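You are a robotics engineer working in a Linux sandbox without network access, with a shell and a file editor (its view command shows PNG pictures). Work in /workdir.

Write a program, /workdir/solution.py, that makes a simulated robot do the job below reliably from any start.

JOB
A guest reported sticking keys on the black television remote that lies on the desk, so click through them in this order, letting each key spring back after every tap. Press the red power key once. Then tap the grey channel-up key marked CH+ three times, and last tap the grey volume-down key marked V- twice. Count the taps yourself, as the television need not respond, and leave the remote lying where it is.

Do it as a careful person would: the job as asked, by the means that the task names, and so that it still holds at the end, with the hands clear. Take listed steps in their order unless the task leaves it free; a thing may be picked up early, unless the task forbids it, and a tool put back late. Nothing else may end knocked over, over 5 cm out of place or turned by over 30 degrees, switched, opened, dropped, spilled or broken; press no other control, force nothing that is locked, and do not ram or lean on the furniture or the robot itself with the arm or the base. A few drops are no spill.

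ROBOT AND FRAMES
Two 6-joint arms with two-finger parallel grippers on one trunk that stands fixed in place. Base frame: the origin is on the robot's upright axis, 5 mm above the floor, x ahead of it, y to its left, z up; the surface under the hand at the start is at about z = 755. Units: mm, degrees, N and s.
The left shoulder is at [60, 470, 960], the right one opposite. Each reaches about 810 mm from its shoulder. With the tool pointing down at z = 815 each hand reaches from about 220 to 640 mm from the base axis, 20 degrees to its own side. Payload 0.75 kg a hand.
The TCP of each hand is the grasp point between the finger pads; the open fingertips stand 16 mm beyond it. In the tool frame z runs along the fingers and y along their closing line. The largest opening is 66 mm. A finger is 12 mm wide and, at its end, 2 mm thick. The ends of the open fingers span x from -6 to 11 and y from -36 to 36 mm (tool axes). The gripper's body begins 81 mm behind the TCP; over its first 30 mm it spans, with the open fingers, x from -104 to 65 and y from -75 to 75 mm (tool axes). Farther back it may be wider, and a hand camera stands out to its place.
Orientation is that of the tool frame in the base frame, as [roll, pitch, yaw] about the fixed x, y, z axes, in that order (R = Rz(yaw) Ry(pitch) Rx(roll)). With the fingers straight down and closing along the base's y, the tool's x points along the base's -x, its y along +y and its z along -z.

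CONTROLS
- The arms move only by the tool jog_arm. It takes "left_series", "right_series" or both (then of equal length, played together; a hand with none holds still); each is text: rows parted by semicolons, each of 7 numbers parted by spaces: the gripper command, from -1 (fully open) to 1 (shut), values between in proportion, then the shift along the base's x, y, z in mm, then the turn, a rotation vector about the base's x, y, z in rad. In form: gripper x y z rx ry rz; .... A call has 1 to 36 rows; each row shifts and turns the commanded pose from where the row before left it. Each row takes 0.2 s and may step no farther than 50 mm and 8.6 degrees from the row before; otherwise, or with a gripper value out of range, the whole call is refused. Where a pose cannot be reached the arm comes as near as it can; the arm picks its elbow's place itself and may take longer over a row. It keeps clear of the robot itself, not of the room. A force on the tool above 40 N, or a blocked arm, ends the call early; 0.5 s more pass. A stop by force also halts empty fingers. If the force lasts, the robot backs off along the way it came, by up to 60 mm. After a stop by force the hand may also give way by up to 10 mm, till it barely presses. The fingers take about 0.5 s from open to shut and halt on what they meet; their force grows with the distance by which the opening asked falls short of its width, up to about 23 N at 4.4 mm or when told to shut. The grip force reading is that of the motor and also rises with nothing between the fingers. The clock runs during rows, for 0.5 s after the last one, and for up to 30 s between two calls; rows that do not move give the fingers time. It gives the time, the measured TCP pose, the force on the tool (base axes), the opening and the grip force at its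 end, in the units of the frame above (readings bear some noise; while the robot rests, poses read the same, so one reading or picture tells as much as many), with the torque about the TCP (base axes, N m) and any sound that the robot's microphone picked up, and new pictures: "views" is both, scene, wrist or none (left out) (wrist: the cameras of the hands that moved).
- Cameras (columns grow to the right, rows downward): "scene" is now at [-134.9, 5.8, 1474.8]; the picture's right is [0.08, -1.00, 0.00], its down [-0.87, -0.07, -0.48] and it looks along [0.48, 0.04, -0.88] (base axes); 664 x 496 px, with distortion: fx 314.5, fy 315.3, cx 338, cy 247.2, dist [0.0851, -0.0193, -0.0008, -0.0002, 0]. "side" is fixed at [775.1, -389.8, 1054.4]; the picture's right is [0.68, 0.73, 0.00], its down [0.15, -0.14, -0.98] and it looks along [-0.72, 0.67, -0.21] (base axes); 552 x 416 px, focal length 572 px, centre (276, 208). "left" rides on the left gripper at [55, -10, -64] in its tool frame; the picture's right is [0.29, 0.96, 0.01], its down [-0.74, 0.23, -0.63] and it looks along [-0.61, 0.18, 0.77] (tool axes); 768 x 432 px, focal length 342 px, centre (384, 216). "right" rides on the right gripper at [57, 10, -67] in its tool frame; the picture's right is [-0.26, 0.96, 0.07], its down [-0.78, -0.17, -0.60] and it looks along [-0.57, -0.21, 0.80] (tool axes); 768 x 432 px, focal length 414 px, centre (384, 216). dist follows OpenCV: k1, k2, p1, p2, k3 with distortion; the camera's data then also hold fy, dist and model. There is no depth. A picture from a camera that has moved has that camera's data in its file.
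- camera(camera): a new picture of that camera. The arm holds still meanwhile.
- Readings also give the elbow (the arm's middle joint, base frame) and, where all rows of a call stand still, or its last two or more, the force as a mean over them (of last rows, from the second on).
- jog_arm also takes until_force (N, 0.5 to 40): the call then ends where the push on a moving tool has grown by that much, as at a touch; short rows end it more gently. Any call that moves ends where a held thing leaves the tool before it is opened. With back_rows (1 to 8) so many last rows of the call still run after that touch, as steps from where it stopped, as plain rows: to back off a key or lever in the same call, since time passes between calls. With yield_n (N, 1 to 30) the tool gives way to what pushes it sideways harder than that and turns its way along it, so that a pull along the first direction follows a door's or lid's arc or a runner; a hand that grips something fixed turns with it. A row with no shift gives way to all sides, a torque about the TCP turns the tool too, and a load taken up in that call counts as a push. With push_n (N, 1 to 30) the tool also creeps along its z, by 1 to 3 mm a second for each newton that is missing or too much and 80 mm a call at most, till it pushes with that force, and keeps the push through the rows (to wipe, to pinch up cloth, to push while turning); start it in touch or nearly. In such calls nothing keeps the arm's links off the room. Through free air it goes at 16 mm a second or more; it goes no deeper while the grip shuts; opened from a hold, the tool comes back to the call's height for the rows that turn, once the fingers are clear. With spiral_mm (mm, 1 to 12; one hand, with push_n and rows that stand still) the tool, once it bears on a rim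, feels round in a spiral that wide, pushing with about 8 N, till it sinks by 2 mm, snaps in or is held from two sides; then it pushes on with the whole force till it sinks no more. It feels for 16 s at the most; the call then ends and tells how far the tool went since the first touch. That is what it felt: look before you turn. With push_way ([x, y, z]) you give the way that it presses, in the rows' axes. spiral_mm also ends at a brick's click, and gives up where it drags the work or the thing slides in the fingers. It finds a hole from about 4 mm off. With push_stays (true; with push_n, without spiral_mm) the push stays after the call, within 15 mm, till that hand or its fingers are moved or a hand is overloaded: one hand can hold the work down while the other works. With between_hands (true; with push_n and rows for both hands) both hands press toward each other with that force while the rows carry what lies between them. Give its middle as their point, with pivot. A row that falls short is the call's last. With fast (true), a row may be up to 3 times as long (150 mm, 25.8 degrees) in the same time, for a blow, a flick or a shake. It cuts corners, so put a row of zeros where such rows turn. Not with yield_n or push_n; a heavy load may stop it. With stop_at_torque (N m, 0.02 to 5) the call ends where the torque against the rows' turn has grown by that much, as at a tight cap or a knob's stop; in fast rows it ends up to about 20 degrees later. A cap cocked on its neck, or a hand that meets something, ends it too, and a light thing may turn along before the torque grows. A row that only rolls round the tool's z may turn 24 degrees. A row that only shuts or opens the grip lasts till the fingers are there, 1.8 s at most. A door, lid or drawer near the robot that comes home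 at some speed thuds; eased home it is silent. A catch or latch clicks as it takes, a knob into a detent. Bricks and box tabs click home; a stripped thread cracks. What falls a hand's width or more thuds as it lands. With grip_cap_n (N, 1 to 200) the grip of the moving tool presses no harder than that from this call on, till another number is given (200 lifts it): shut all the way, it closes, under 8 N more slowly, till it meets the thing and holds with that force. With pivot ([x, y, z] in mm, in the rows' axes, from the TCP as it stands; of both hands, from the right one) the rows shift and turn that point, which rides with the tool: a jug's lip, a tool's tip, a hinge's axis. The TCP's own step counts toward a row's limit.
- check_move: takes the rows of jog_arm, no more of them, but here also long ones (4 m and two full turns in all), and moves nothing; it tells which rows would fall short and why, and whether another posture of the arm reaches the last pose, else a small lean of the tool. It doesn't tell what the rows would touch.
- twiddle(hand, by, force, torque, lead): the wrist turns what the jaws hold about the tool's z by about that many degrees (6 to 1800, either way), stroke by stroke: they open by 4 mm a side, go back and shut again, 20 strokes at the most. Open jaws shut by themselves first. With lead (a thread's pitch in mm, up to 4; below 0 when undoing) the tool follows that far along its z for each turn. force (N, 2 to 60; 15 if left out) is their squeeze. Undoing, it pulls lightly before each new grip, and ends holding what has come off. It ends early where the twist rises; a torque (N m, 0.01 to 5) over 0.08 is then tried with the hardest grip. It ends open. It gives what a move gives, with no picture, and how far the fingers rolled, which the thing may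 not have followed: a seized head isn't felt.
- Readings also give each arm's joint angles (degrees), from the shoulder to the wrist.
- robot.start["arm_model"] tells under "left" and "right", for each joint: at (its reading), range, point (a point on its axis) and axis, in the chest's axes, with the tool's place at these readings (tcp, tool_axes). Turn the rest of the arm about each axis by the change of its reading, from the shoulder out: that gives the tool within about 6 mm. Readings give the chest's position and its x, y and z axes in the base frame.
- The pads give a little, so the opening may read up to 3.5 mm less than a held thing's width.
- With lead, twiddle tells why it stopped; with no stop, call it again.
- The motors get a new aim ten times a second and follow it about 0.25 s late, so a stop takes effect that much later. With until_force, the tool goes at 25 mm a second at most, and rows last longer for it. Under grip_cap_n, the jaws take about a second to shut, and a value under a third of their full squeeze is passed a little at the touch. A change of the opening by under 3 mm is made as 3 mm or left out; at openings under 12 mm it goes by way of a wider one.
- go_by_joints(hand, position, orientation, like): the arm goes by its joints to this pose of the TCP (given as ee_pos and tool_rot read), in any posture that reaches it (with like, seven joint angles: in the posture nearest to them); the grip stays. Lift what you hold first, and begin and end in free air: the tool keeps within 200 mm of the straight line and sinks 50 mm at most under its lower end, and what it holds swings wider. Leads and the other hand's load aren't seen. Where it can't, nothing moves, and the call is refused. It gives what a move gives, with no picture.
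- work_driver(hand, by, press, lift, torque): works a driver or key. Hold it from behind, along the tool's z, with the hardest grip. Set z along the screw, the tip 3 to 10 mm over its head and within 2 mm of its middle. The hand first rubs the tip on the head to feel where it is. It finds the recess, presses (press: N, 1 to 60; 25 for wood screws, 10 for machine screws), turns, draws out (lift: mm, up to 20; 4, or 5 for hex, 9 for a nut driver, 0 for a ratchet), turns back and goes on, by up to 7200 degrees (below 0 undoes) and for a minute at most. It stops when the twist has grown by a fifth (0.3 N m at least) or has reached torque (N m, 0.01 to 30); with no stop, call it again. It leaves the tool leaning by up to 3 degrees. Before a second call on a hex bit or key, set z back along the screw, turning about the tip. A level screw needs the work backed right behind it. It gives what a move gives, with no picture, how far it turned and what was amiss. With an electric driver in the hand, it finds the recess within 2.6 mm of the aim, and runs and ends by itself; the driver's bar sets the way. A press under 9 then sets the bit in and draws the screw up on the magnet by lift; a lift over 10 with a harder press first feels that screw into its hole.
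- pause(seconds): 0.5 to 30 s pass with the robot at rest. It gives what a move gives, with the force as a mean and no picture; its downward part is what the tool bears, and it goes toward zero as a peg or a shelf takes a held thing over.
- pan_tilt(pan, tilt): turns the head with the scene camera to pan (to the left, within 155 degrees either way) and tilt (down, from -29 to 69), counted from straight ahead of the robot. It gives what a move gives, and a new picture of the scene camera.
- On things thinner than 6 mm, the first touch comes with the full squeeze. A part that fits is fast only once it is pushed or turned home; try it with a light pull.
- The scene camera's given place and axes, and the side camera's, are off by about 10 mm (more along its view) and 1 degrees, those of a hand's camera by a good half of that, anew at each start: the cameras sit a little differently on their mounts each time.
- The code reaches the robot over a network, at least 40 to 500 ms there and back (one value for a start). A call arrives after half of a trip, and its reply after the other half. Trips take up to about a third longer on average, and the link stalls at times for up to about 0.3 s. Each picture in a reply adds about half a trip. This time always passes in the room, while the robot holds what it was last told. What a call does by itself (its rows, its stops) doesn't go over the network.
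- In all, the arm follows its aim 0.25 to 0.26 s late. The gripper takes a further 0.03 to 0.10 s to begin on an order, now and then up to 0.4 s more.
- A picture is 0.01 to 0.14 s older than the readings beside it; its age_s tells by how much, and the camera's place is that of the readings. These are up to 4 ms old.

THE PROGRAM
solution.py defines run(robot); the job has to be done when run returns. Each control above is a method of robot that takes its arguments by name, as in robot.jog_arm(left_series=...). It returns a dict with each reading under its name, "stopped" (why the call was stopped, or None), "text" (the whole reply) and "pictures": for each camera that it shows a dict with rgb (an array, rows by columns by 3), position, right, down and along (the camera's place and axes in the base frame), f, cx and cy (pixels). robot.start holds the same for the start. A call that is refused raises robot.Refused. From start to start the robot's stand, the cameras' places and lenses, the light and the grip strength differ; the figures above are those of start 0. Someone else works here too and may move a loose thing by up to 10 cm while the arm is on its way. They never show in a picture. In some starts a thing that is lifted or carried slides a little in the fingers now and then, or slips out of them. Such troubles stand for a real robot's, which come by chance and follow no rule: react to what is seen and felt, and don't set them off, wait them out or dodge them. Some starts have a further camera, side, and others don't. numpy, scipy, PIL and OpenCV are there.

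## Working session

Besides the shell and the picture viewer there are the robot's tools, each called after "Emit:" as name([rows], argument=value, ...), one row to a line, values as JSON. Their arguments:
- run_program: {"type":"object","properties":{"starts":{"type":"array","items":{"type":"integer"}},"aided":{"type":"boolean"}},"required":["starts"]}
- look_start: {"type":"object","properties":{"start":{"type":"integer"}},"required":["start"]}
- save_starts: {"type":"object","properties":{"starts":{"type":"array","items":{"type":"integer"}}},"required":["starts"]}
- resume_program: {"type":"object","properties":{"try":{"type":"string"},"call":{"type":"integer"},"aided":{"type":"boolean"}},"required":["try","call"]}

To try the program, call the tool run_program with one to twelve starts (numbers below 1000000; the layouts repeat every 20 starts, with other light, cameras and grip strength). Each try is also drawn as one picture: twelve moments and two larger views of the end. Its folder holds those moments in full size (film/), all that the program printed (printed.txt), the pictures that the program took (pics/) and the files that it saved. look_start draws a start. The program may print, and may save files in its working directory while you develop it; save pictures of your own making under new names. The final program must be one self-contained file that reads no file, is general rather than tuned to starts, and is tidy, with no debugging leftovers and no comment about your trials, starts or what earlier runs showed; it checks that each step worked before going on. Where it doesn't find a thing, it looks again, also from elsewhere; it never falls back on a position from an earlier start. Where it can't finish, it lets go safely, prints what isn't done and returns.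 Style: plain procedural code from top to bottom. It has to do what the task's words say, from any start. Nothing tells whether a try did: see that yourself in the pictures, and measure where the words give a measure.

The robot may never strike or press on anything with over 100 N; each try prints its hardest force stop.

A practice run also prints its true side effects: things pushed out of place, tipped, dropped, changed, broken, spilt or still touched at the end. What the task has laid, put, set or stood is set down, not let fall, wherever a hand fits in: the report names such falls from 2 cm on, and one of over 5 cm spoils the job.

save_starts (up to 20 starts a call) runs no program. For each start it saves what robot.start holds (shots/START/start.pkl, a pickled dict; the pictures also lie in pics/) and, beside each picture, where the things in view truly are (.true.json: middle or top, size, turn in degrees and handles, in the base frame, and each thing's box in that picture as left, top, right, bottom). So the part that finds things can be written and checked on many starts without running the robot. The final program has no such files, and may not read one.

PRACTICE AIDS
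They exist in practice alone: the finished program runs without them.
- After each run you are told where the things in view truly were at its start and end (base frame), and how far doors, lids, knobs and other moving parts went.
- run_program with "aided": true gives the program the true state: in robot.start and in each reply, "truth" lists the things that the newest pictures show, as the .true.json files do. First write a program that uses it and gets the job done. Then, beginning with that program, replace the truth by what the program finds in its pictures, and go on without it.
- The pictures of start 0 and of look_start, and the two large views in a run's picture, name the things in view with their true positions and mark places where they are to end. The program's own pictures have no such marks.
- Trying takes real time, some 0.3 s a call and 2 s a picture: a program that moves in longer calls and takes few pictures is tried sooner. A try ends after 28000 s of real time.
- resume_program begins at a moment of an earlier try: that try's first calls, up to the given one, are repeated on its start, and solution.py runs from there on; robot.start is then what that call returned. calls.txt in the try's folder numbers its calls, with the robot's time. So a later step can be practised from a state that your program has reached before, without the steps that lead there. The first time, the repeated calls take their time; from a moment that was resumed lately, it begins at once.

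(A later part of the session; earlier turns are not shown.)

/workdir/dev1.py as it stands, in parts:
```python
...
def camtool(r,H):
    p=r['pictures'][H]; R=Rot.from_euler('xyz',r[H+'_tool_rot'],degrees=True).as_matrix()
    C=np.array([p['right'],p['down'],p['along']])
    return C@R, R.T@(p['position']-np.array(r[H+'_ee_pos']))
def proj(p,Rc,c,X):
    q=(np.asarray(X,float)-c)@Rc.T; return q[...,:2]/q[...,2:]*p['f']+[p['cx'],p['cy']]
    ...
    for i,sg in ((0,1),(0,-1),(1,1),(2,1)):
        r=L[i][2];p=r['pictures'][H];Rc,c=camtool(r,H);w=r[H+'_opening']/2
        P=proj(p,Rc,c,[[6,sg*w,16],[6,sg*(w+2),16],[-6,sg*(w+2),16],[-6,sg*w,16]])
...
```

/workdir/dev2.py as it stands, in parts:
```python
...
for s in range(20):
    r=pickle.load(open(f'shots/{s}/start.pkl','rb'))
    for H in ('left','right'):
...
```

View /workdir/v.png

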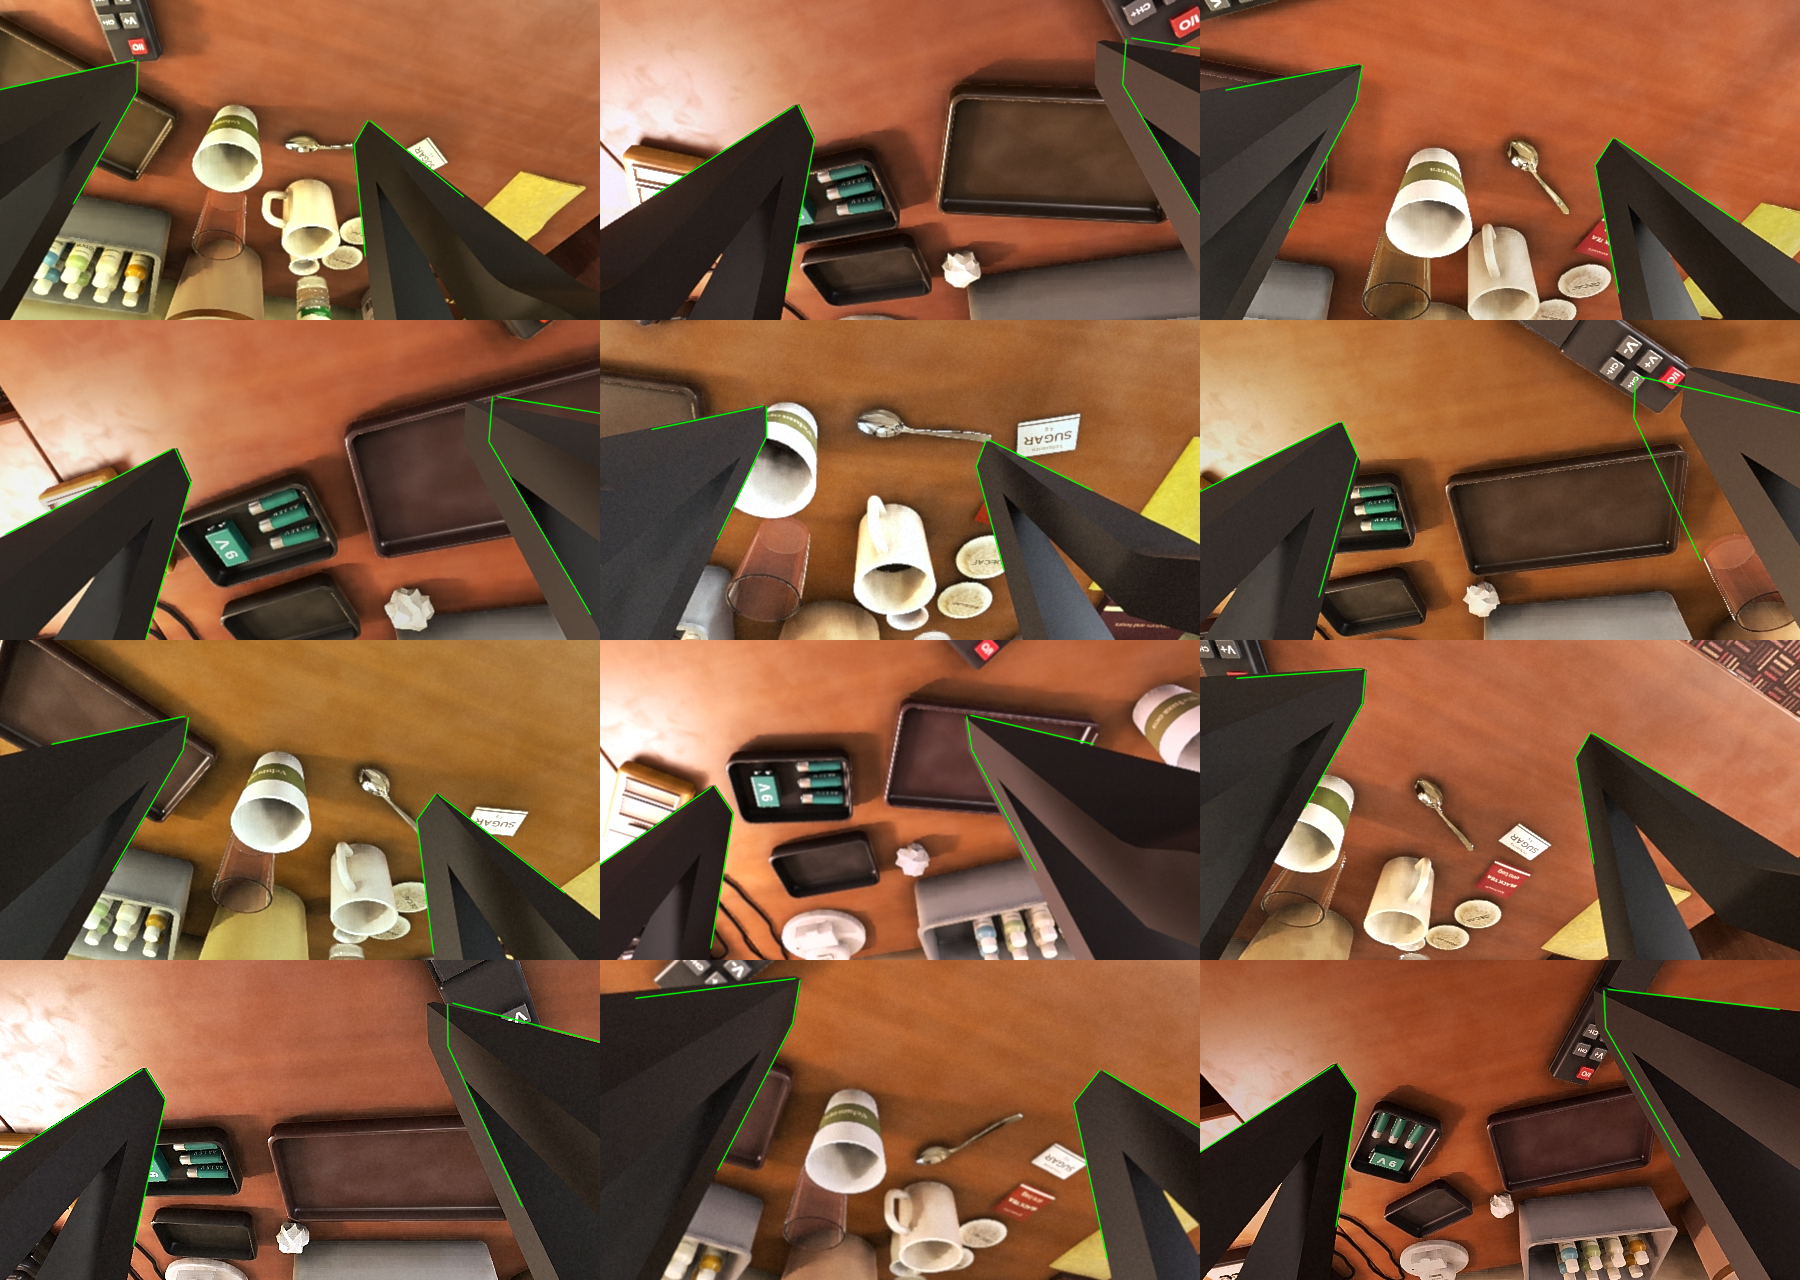

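```bash
cd /workdir; cat > dev3.py <<'E'
import pickle,cv2,numpy as np
from dev1 import *
from scipy.optimize import minimize,least_squares
from scipy.ndimage import map_coordinates
np.set_printoptions(suppress=True,linewidth=200)
D=[]
def add(r,H):
    p=r['pictures'][H];Rc,c=camtool(r,H)
    im=cv2.GaussianBlur(p['rgb'].astype(np.float32),(0,0),1.2)
    g=np.log(np.maximum(im[...,0]-.5*im[...,2],0)+25)
    gy,gx=np.gradient(g); m=np.hypot(gx,gy)+.06
    D.append((p,Rc,c,r[H+'_opening']/2,(gx/m,gy/m),H))
for s in range(20):
    r=pickle.load(open(f'shots/{s}/start.pkl','rb'))
    for H in ('left','right'): add(r,H)
def edges(M,w):
    E=[];L=32
    for s,m in zip((1,-1),M):
        xa,xc,ya,yc,kx,kc,ky,ki=m
        e=[[(xa+kx*L,s*(w+ya+ky*L),16-L),(xa,s*(w+ya),16)],[(xa,s*(w+yc),16),(xc,s*(w+yc),16)],[(xc,s*(w+yc),16),(xc-kc*L,s*(w+yc+ki*L),16-L)]]
        E+= [x[::s] for x in e]
    return np.array(E)
m=np.array([[5,-5,1.2,0,.22,.28,.39,.04]]*2)
obs=[];ims=[]
for i,(p,Rc,c,w,G,H) in enumerate(D):
    im=p['rgb'].copy()
    for j,(a,b) in enumerate(proj(p,Rc,c,edges(m,w)+np.array([1,-2,-4])@Rc)):
        v=b-a;l=np.linalg.norm(v);n=np.array([-v[1],v[0]])/l
        t=np.linspace(.1,.9,int(l/2))
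        o,k=np.meshgrid(np.arange(-35,35,.5),np.linspace(-.16,.16,65));o=o.ravel();k=k.ravel()
        Q=a+v*t[:,None]+(o[:,None]+k[:,None]*l*(t-.5))[...,None]*n
        gx,gy=[map_coordinates(g,[Q[...,1],Q[...,0]],order=1) for g in G]
        sc=(gx*n[0]+gy*n[1]).mean(1);b=sc.argmax()
        if sc[b]>.45:
            obs.append((i,j,Q[b,[0,-1]]))
            cv2.line(im,tuple((Q[b,0]*16).astype(int)),tuple((Q[b,-1]*16).astype(int)),(0,255,0),1,cv2.LINE_AA,4)
    ims.append(im[80:400,100:700])
cv2.imwrite('v.png',np.vstack([np.hstack(ims[i*3:i*3+3]) for i in range(4)])[:,:,::-1])
for hands in (('left',),('right',),('left','right')):
  def res(x):
    M=x[:16].reshape(2,8);T=x[16:].reshape(-1,3);out=[]
    PP=[proj(d[0],d[1],d[2],edges(M,d[3])+t@d[1]) for d,t in zip(D,T)]
    for i,j,Q in obs:
        if D[i][5] not in hands: continue
        a,b=PP[i][j];v=(b-a)/np.linalg.norm(b-a)
        out+=list((Q-a)@[-v[1],v[0]])
    return np.r_[out,(T/[8,8,16]).ravel(),M[:,3]*10]
  o=least_squares(res,np.r_[m.ravel(),np.zeros(3*len(D))],loss='soft_l1',max_nfev=40)
  o=least_squares(res,o.x,loss='cauchy',max_nfev=30)
  T=o.x[16:].reshape(-1,3)[[d[5] in hands for d in D]]
  print(hands,o.x[:16].reshape(2,8).round(3),np.percentile(abs(o.fun[:-122]),[50,75,90]),T.mean(0),T.std(0),sep='\n')
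print(T.round(1).reshape(-1,6))
E
time python3 dev3.py
```

```text
('left',)
[[ 9.129 -0.82   0.7    0.003  0.19   0.434  0.473  0.149]
 [10.993 -0.815 -2.841 -0.003  0.138  0.437  0.58   0.122]]
[0.38568431 0.81100246 1.87102589]
[ 2.57013395  1.27315745 -0.96114043]
[2.68528624 2.84369036 5.7447841 ]
('right',)
[[ 9.439 11.215  1.14   0.002  0.206  0.254  0.415  0.065]
 [ 9.482 -1.599 -2.38  -0.032  0.234  0.369  0.346  0.099]]
[0.44115265 1.65156129 5.08421116]
[-1.65322903 -0.5647488  -0.53998209]
[2.75659771 2.67949826 5.3304838 ]
('left', 'right')
[[ 7.869 -0.784  5.647  0.555  0.21   0.879  0.409  0.481]
 [ 8.902 -1.072  1.524 -0.003  0.21   0.364  0.41   0.099]]
[0.49302471 2.1745673  6.25519656]
[ 0.34321951  0.49289499 -0.3843514 ]
[3.34689963 2.74756697 4.68034724]
[[-3.1  2.5  5.5  1.8 -2.6 -4.4]
 [ 0.3  0.2  2.5 -0.1  4.3 -4.1]
 [ 0.7 -2.6 12.3 -3.6 -3.  -1.5]
 [ 3.7  3.2 -2.1 -6.8  2.3  6.1]
 [-0.2 -0.7  5.  -0.1  3.2 -2.4]
 [ 4.  -2.  -6.8 -4.3  1.6  0.9]
 [-3.6  6.5 -0.7 -5.8 -1.4  1.1]
 [ 4.3  7.1  0.2  0.7  1.9  6. ]
 [-1.4 -0.9 -8.2 -1.6 -2.8  2.9]
 [ 6.2  2.3 -0.3 -5.2 -1.1 -6.9]
 [ 3.4  4.7 -1.3 -2.8 -5.8  3.8]
 [ 3.2 -2.5 -6.6 -2.5 -0.6 -1.7]
 [ 1.5  0.9 -4.8  0.2 -2.6 -2. ]
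 [ 3.8  0.1 -0.4 -1.8 -1.3 -3.7]
 [ 6.6 -0.1  0.3  0.6  0.4  5.1]
 [ 1.2  3.  -5.6 -0.9  0.6  7.1]
 [ 4.   1.   4.2 -2.6  0.   1. ]
 [ 3.2 -2.2 -6.8  1.7  0.  -3.4]
 [ 5.3 -2.3 -0.   5.4  1.6 -2.8]
 [-0.1  3.7  4.8 -1.7  3.  -7.5]]
real	0m36.929s
user	0m53.017s
sys	0m0.312s
```

View /workdir/v.png

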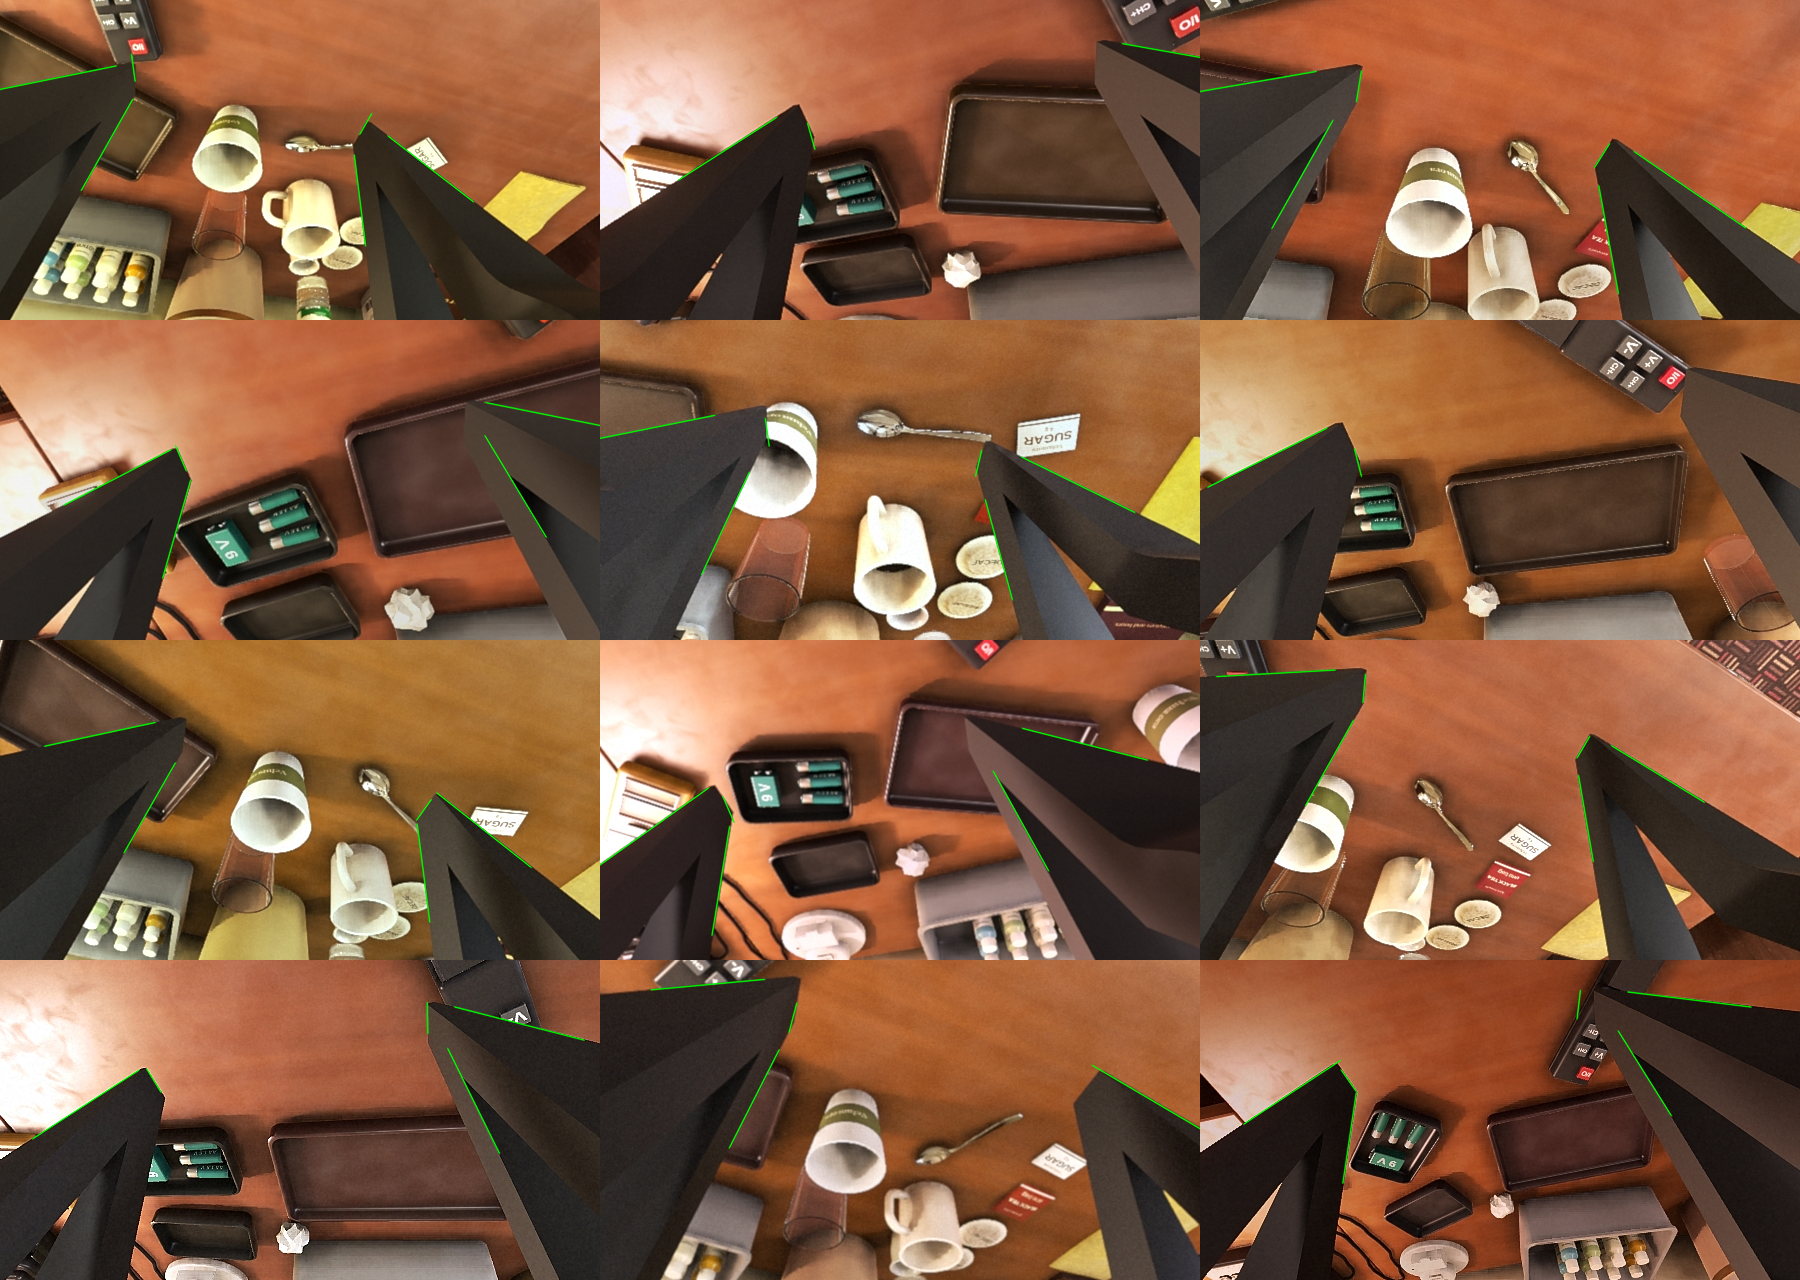

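```bash
cd /workdir; cat > solution.py <<'E'
import numpy as np, pickle
from scipy.spatial.transform import Rotation as Rot
def run(robot):
    log=[]
    def T(r): return {t['name']:t for t in (r['truth']['things'] if isinstance(r['truth'],dict) else r['truth'])}
    r=robot.pan_tilt(pan=0,tilt=55); log.append(('scene','scene',r))
    th=T(r)
    mid=np.array(th['television remote']['centre'])
    key=np.mean([th[f'television remote {k} up key']['handles'][0] for k in ('channel','volume')],0)
    S={H:dict(p=np.array(robot.start[H+'_ee_pos']),R=Rot.from_euler('xyz',robot.start[H+'_tool_rot'],degrees=True)) for H in ('left','right')}
    def go(H,tip,g,tag,n=8):
        sg=1 if H=='left' else -1
        u=key-[60,470*sg,0];u[2]=0;u/=np.linalg.norm(u)
        a=np.radians(30); z=np.sin(a)*u-[0,0,np.cos(a)]
        x=np.cross([0,0,1],u)*-sg
        R=Rot.from_matrix(np.c_[x,np.cross(z,x),z])
        d=tip-16*z-S[H]['p']; w=(R*S[H]['R'].inv()).as_rotvec()
        S[H]=dict(p=tip-16*z,R=R)
        r=robot.jog_arm(**{H+'_series':'; '.join([' '.join('%.4f'%v for v in [g,*(d/n),*(w/n)])]*n)},views='wrist' if tag else 'none')
        if tag: log.append((H,tag,r))
        print(H,tag,(r[H+'_ee_pos']-S[H]['p']).round(1),r['stopped'],[l for l in r['text'].split('\n') if 'reach' in l])
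    for H,sg in (('left',1),('right',-1)):
        log.append((H,'start',robot.start))
        p=mid+[-80,sg*160,80]
        go(H,p,-1,'open',10);go(H,p,0,'half',3);go(H,p,1,'shut',3)
    H,O,sg=('left','right',1) if key[1]>0 else ('right','left',-1)
    go(O,np.array([320,-sg*300,980]),1,None)
    go(H,key+[0,0,80],1,'high');go(H,key+[10,0,45],1,'mid',3);go(H,key+[25,0,25],1,'low',3)
    pickle.dump(log,open('log.pkl','wb'))
E
```

```text
(no output)
```

Emit:
run_program(starts=[2,6,12,13], aided=true)

```text
start 2: the program ran to its end; ended at 19 s after 11 calls; force stops 0; side effects: none; picture: runs/004_start2/film.png
truly, at the start (base frame, mm): television remote power key middle [398.0, 129.0, 776.0], slid to -0.0 (shut 0.0, open 2.0); television remote channel up key middle [398.0, 94.0, 776.0], slid to -0.0 (shut 0.0, open 2.0); television remote volume down key middle [365.0, 89.0, 776.0], slid to -0.0 (shut 0.0, open 2.0); paper coffee cup middle [513.0, 241.0, 796.0], turned -101.0 degrees; teaspoon middle [485.0, 374.0, 758.0], turned -89.0 degrees; television remote volume up key middle [380.0, 108.0, 776.0], slid to -0.0 (shut 0.0, open 2.0); remote battery cover middle [323.0, 14.0, 770.0], turned to -0.0 degrees (shut 0.0, open 115.0); hotel mug middle [605.0, 361.0, 795.0], turned -150.0 degrees; television remote channel down key middle [383.0, 75.0, 776.0], slid to -0.0 (shut 0.0, open 2.0); sugar sachet middle [468.0, 499.0, 753.0], turned -68.0 degrees; television remote middle [361.0, 65.0, 762.0], turned -37.0 degrees; water glass middle [657.0, 246.0, 796.0], turned -153.0 degrees; tea sachet middle [557.0, 496.0, 754.0], turned -95.0 degrees; decaf coffee filter pack middle [642.0, 498.0, 758.0], turned -79.0 degrees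; amenity tray middle [566.0, 38.0, 761.0], turned -86.0 degrees; creamer jug middle [709.0, 408.0, 779.0], turned -133.0 degrees
truly, at the end (base frame, mm): television remote power key middle [398.0, 129.0, 776.0], slid to -0.0 (shut 0.0, open 2.0); television remote channel up key middle [398.0, 94.0, 776.0], slid to -0.0 (shut 0.0, open 2.0); television remote volume down key middle [365.0, 89.0, 776.0], slid to -0.0 (shut 0.0, open 2.0); television remote volume up key middle [380.0, 108.0, 776.0], slid to -0.0 (shut 0.0, open 2.0); television remote channel down key middle [383.0, 75.0, 776.0], slid to -0.0 (shut 0.0, open 2.0); television remote middle [361.0, 65.0, 762.0], turned -37.0 degrees; remote battery cover middle [323.0, 14.0, 770.0], turned to -0.0 degrees (shut 0.0, open 115.0); paper coffee cup middle [513.0, 241.0, 796.0], turned -101.0 degrees; amenity tray middle [566.0, 38.0, 761.0], turned -86.0 degrees; teaspoon middle [485.0, 374.0, 758.0], turned -89.0 degrees; water glass middle [657.0, 246.0, 796.0], turned -153.0 degrees; teal battery middle [504.0, -180.0, 762.0], turned -87.0 degrees; teal battery middle [529.0, -180.0, 762.0], turned -87.0 degrees; teal nine-volt battery middle [537.0, -242.0, 763.0], turned -179.0 degrees; hotel mug middle [605.0, 361.0, 795.0], turned -150.0 degrees; teal battery middle [555.0, -180.0, 762.0], turned -92.0 degrees
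truly, parts that move: television remote power key slides from 0 (shut) to 2 (open) mm: -0 at the start, -0 to -0 on the way, -0 at the end; television remote channel up key slides from 0 (shut) to 2 (open) mm: -0 at the start, -0 to -0 on the way, -0 at the end; television remote volume down key slides from 0 (shut) to 2 (open) mm: -0 at the start, -0 to -0 on the way, -0 at the end; television remote volume up key slides from 0 (shut) to 2 (open) mm: -0 at the start, -0 to -0 on the way, -0 at the end; remote battery cover turns from 0 (shut) to 115 (open) degrees: -0 at the start, -0 to -0 on the way, -0 at the end; television remote channel down key slides from 0 (shut) to 2 (open) mm: -0 at the start, -0 to -0 on the way, -0 at the end; battery tester test key slides from 0 (shut) to 2 (open) mm: -0 at the start, -0 to -0 on the way, -0 at the end
left open [1.3 0.5 7. ] None []
left half [-0.4 -0.2  6.2] None []
left shut [0.7 0.5 6.2] None []
right open [-1.2 -2.   4.4] None []
right half [-1.3 -2.2  4.1] None []
right shut [-1.4 -2.1  4. ] None []
right None [-3.4 -0.6 -0.9] None []
left high [-2.1  3.1  0.4] None []
left mid [-4.   2.8  1.1] None []
left low [-5.3  3.4 -0.1] None []

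start 6: the program ran to its end; ended at 21 s after 11 calls; force stops 0; side effects: none; picture: runs/004_start6/film.png
truly, at the start (base frame, mm): television remote power key middle [483.0, 27.0, 794.0], slid to -0.0 (shut 0.0, open 2.0); television remote channel up key middle [483.0, -8.0, 794.0], slid to -0.0 (shut 0.0, open 2.0); television remote volume down key middle [451.0, -14.0, 794.0], slid to -0.0 (shut 0.0, open 2.0); remote battery cover middle [408.0, -88.0, 787.0], turned to -0.0 degrees (shut 0.0, open 115.0); television remote channel down key middle [468.0, -27.0, 794.0], slid to -0.0 (shut 0.0, open 2.0); television remote middle [446.0, -38.0, 780.0], turned -37.0 degrees; television remote volume up key middle [465.0, 5.0, 794.0], slid to -0.0 (shut 0.0, open 2.0); teal battery middle [570.0, -284.0, 779.0], turned -117.0 degrees; teal battery middle [590.0, -296.0, 779.0], turned -117.0 degrees; teal nine-volt battery middle [567.0, -352.0, 781.0], turned 151.0 degrees; fresh battery dish middle [582.0, -325.0, 780.0], turned -119.0 degrees; teal battery middle [611.0, -308.0, 779.0], turned -122.0 degrees; paper coffee cup middle [633.0, 110.0, 813.0], turned -151.0 degrees; amenity tray middle [655.0, -106.0, 779.0], turned -93.0 degrees
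truly, at the end (base frame, mm): television remote power key middle [483.0, 27.0, 794.0], slid to -0.0 (shut 0.0, open 2.0); television remote channel up key middle [483.0, -8.0, 794.0], slid to -0.0 (shut 0.0, open 2.0); television remote volume down key middle [451.0, -14.0, 794.0], slid to -0.0 (shut 0.0, open 2.0); television remote channel down key middle [468.0, -27.0, 794.0], slid to -0.0 (shut 0.0, open 2.0); television remote volume up key middle [465.0, 5.0, 794.0], slid to -0.0 (shut 0.0, open 2.0); television remote middle [446.0, -38.0, 780.0], turned -37.0 degrees; remote battery cover middle [408.0, -88.0, 787.0], turned to -0.0 degrees (shut 0.0, open 115.0); paper coffee cup middle [633.0, 110.0, 813.0], turned -151.0 degrees; amenity tray middle [655.0, -106.0, 779.0], turned -93.0 degrees; teaspoon middle [640.0, 243.0, 775.0], turned -108.0 degrees; teal battery middle [570.0, -284.0, 779.0], turned -117.0 degrees; water glass middle [760.0, 95.0, 813.0], turned 169.0 degrees; teal battery middle [590.0, -296.0, 779.0], turned -117.0 degrees; teal battery middle [611.0, -308.0, 779.0], turned -122.0 degrees; fresh battery dish middle [582.0, -325.0, 780.0], turned -119.0 degrees; hotel mug middle [740.0, 210.0, 812.0], turned -151.0 degrees
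truly, parts that move: television remote power key slides from 0 (shut) to 2 (open) mm: -0 at the start, -0 to -0 on the way, -0 at the end; television remote channel up key slides from 0 (shut) to 2 (open) mm: -0 at the start, -0 to -0 on the way, -0 at the end; television remote volume down key slides from 0 (shut) to 2 (open) mm: -0 at the start, -0 to -0 on the way, -0 at the end; remote battery cover turns from 0 (shut) to 115 (open) degrees: -0 at the start, -0 to -0 on the way, -0 at the end; television remote channel down key slides from 0 (shut) to 2 (open) mm: -0 at the start, -0 to -0 on the way, -0 at the end; television remote volume up key slides from 0 (shut) to 2 (open) mm: -0 at the start, -0 to -0 on the way, -0 at the end; battery tester test key slides from 0 (shut) to 2 (open) mm: -0 at the start, -0 to -0 on the way, -0 at the end
left open [-2.6 -0.9  9.5] None []
left half [-1.7 -0.1  8.7] None []
left shut [-0.8  0.6  9. ] None []
right open [-1.6 -0.5  8.1] None []
right half [-1.2 -0.8  8. ] None []
right shut [-1.2 -0.8  8. ] None []
left None [-1.4 -2.3  3.4] None []
right high [-2.5 -4.8 -1.1] None []
right mid [-5.  -3.4 -1.4] None []
right low [-5.5 -4.2 -1.6] None []

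start 12: the program ran to its end; ended at 19 s after 11 calls; force stops 0; side effects: none; picture: runs/004_start12/film.png
truly, at the start (base frame, mm): television remote power key middle [391.0, -24.0, 781.0], slid to -0.0 (shut 0.0, open 2.0); television remote channel up key middle [359.0, -38.0, 781.0], slid to -0.0 (shut 0.0, open 2.0); television remote volume down key middle [340.0, -11.0, 781.0], slid to -0.0 (shut 0.0, open 2.0); teal battery middle [462.0, -229.0, 767.0], turned -80.0 degrees; teal battery middle [486.0, -226.0, 767.0], turned -79.0 degrees; television remote channel down key middle [335.0, -33.0, 781.0], slid to -0.0 (shut 0.0, open 2.0); television remote volume up key middle [364.0, -17.0, 781.0], slid to -0.0 (shut 0.0, open 2.0); teal battery middle [512.0, -222.0, 767.0], turned -84.0 degrees; fresh battery dish middle [498.0, -256.0, 768.0], turned -82.0 degrees; paper coffee cup middle [454.0, 179.0, 801.0], turned -42.0 degrees; television remote middle [316.0, -17.0, 767.0], turned -104.0 degrees; teal nine-volt battery middle [502.0, -288.0, 768.0], turned -172.0 degrees; remote battery cover middle [255.0, -2.0, 775.0], turned to -0.0 degrees (shut 0.0, open 115.0); amenity tray middle [514.0, -12.0, 766.0], turned -100.0 degrees; teaspoon middle [431.0, 307.0, 763.0], turned -111.0 degrees; crumpled paper ball middle [652.0, -138.0, 773.0], turned 146.0 degrees
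truly, at the end (base frame, mm): television remote power key middle [391.0, -24.0, 781.0], slid to -0.0 (shut 0.0, open 2.0); television remote channel up key middle [359.0, -38.0, 781.0], slid to -0.0 (shut 0.0, open 2.0); television remote volume down key middle [340.0, -11.0, 781.0], slid to -0.0 (shut 0.0, open 2.0); television remote volume up key middle [364.0, -17.0, 781.0], slid to -0.0 (shut 0.0, open 2.0); television remote channel down key middle [335.0, -33.0, 781.0], slid to -0.0 (shut 0.0, open 2.0); television remote middle [316.0, -17.0, 767.0], turned -104.0 degrees; remote battery cover middle [255.0, -2.0, 775.0], turned to -0.0 degrees (shut 0.0, open 115.0); amenity tray middle [514.0, -12.0, 766.0], turned -100.0 degrees; teal battery middle [462.0, -229.0, 767.0], turned -80.0 degrees; teal battery middle [486.0, -226.0, 767.0], turned -79.0 degrees; paper coffee cup middle [454.0, 179.0, 801.0], turned -42.0 degrees; teal battery middle [512.0, -222.0, 767.0], turned -84.0 degrees; fresh battery dish middle [498.0, -256.0, 768.0], turned -82.0 degrees; teaspoon middle [431.0, 307.0, 763.0], turned -111.0 degrees; sugar sachet middle [404.0, 417.0, 758.0], turned -93.0 degrees; teal nine-volt battery middle [502.0, -288.0, 768.0], turned -172.0 degrees
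truly, parts that move: television remote power key slides from 0 (shut) to 2 (open) mm: -0 at the start, -0 to -0 on the way, -0 at the end; television remote channel up key slides from 0 (shut) to 2 (open) mm: -0 at the start, -0 to -0 on the way, -0 at the end; television remote volume down key slides from 0 (shut) to 2 (open) mm: -0 at the start, -0 to -0 on the way, -0 at the end; television remote channel down key slides from 0 (shut) to 2 (open) mm: -0 at the start, -0 to -0 on the way, -0 at the end; television remote volume up key slides from 0 (shut) to 2 (open) mm: -0 at the start, -0 to -0 on the way, -0 at the end; remote battery cover turns from 0 (shut) to 115 (open) degrees: -0 at the start, -0 to -0 on the way, -0 at the end
left open [1.4 2.9 3. ] None []
left half [-0.3  3.   2.5] None []
left shut [-0.3  3.3  2.4] None []
right open [ 0.  -2.1  0.7] None []
right half [-1.  -2.1  0.1] None []
right shut [-0.9 -1.6  0.4] None []
left None [-3.5  1.4 -3.8] None []
right high [-3.6 -3.6  1.1] None []
right mid [-3.3 -2.5  3.2] None []
right low [-4.8 -4.1  1. ] None []

start 13: the program ran to its end; ended at 19 s after 11 calls; force stops 0; side effects: none; picture: runs/004_start13/film.png
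truly, at the start (base frame, mm): television remote power key middle [430.0, 36.0, 777.0], slid to -0.0 (shut 0.0, open 2.0); television remote channel up key middle [430.0, 1.0, 777.0], slid to -0.0 (shut 0.0, open 2.0); television remote volume down key middle [398.0, -5.0, 777.0], slid to -0.0 (shut 0.0, open 2.0); television remote volume up key middle [413.0, 14.0, 777.0], slid to -0.0 (shut 0.0, open 2.0); remote battery cover middle [354.0, -79.0, 771.0], turned to -0.0 degrees (shut 0.0, open 115.0); television remote channel down key middle [415.0, -18.0, 777.0], slid to -0.0 (shut 0.0, open 2.0); television remote middle [393.0, -29.0, 763.0], turned -38.0 degrees; paper coffee cup middle [543.0, 141.0, 797.0], turned -88.0 degrees; teaspoon middle [537.0, 270.0, 759.0], turned -64.0 degrees; amenity tray middle [559.0, -70.0, 762.0], turned -98.0 degrees; teal battery middle [508.0, -290.0, 763.0], turned -91.0 degrees; teal battery middle [532.0, -292.0, 763.0], turned -91.0 degrees; teal battery middle [559.0, -294.0, 763.0], turned -96.0 degrees; water glass middle [669.0, 140.0, 797.0], turned 139.0 degrees; fresh battery dish middle [538.0, -324.0, 764.0], turned -93.0 degrees; hotel mug middle [645.0, 255.0, 796.0], turned 176.0 degrees
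truly, at the end (base frame, mm): television remote power key middle [430.0, 36.0, 777.0], slid to -0.0 (shut 0.0, open 2.0); television remote channel up key middle [430.0, 1.0, 777.0], slid to -0.0 (shut 0.0, open 2.0); television remote volume down key middle [398.0, -5.0, 777.0], slid to -0.0 (shut 0.0, open 2.0); television remote volume up key middle [413.0, 14.0, 777.0], slid to -0.0 (shut 0.0, open 2.0); television remote channel down key middle [415.0, -18.0, 777.0], slid to -0.0 (shut 0.0, open 2.0); television remote middle [393.0, -29.0, 763.0], turned -38.0 degrees; remote battery cover middle [354.0, -79.0, 771.0], turned to -0.0 degrees (shut 0.0, open 115.0); amenity tray middle [559.0, -70.0, 762.0], turned -98.0 degrees; paper coffee cup middle [543.0, 141.0, 797.0], turned -88.0 degrees; water glass middle [669.0, 140.0, 797.0], turned 139.0 degrees; teaspoon middle [537.0, 270.0, 759.0], turned -64.0 degrees; teal battery middle [508.0, -290.0, 763.0], turned -91.0 degrees; teal battery middle [532.0, -292.0, 763.0], turned -91.0 degrees; teal nine-volt battery middle [536.0, -356.0, 764.0], turned 177.0 degrees; fresh battery dish middle [538.0, -324.0, 764.0], turned -93.0 degrees; hotel mug middle [645.0, 255.0, 796.0], turned 176.0 degrees
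truly, parts that move: television remote power key slides from 0 (shut) to 2 (open) mm: -0 at the start, -0 to -0 on the way, -0 at the end; television remote channel up key slides from 0 (shut) to 2 (open) mm: -0 at the start, -0 to -0 on the way, -0 at the end; television remote volume down key slides from 0 (shut) to 2 (open) mm: -0 at the start, -0 to -0 on the way, -0 at the end; television remote volume up key slides from 0 (shut) to 2 (open) mm: -0 at the start, -0 to -0 on the way, -0 at the end; remote battery cover turns from 0 (shut) to 115 (open) degrees: -0 at the start, -0 to -0 on the way, -0 at the end; television remote channel down key slides from 0 (shut) to 2 (open) mm: -0 at the start, -0 to -0 on the way, -0 at the end
left open [1.4 2.  3.1] None []
left half [1.4 2.4 2.3] None []
left shut [0.3 1.7 2.5] None []
right open [-1.2 -0.1  5. ] None []
right half [-0.8 -1.1  4.4] None []
right shut [-0.8 -1.2  4.4] None []
right None [-3.7  2.1 -3.9] None []
left high [-3.7  2.6 -1.8] None []
left mid [-5.4  2.8  0.6] None []
left low [-5.3  3.6 -1. ] None []
```

```bash
cd /workdir; python3 -c "
import pickle,cv2,numpy as np
ims=[]
for s in (2,6,12,13):
  L=pickle.load(open(f'runs/004_start{s}/log.pkl','rb'))
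  ims.append(np.vstack([cv2.resize(r['pictures'][H]['rgb'],(480,270),interpolation=cv2.INTER_AREA) for H,tag,r in L if tag in('open','high','mid','low')]))
cv2.imwrite('v.png',np.hstack(ims)[:,:,::-1])
"
```

```text
(no output)
```

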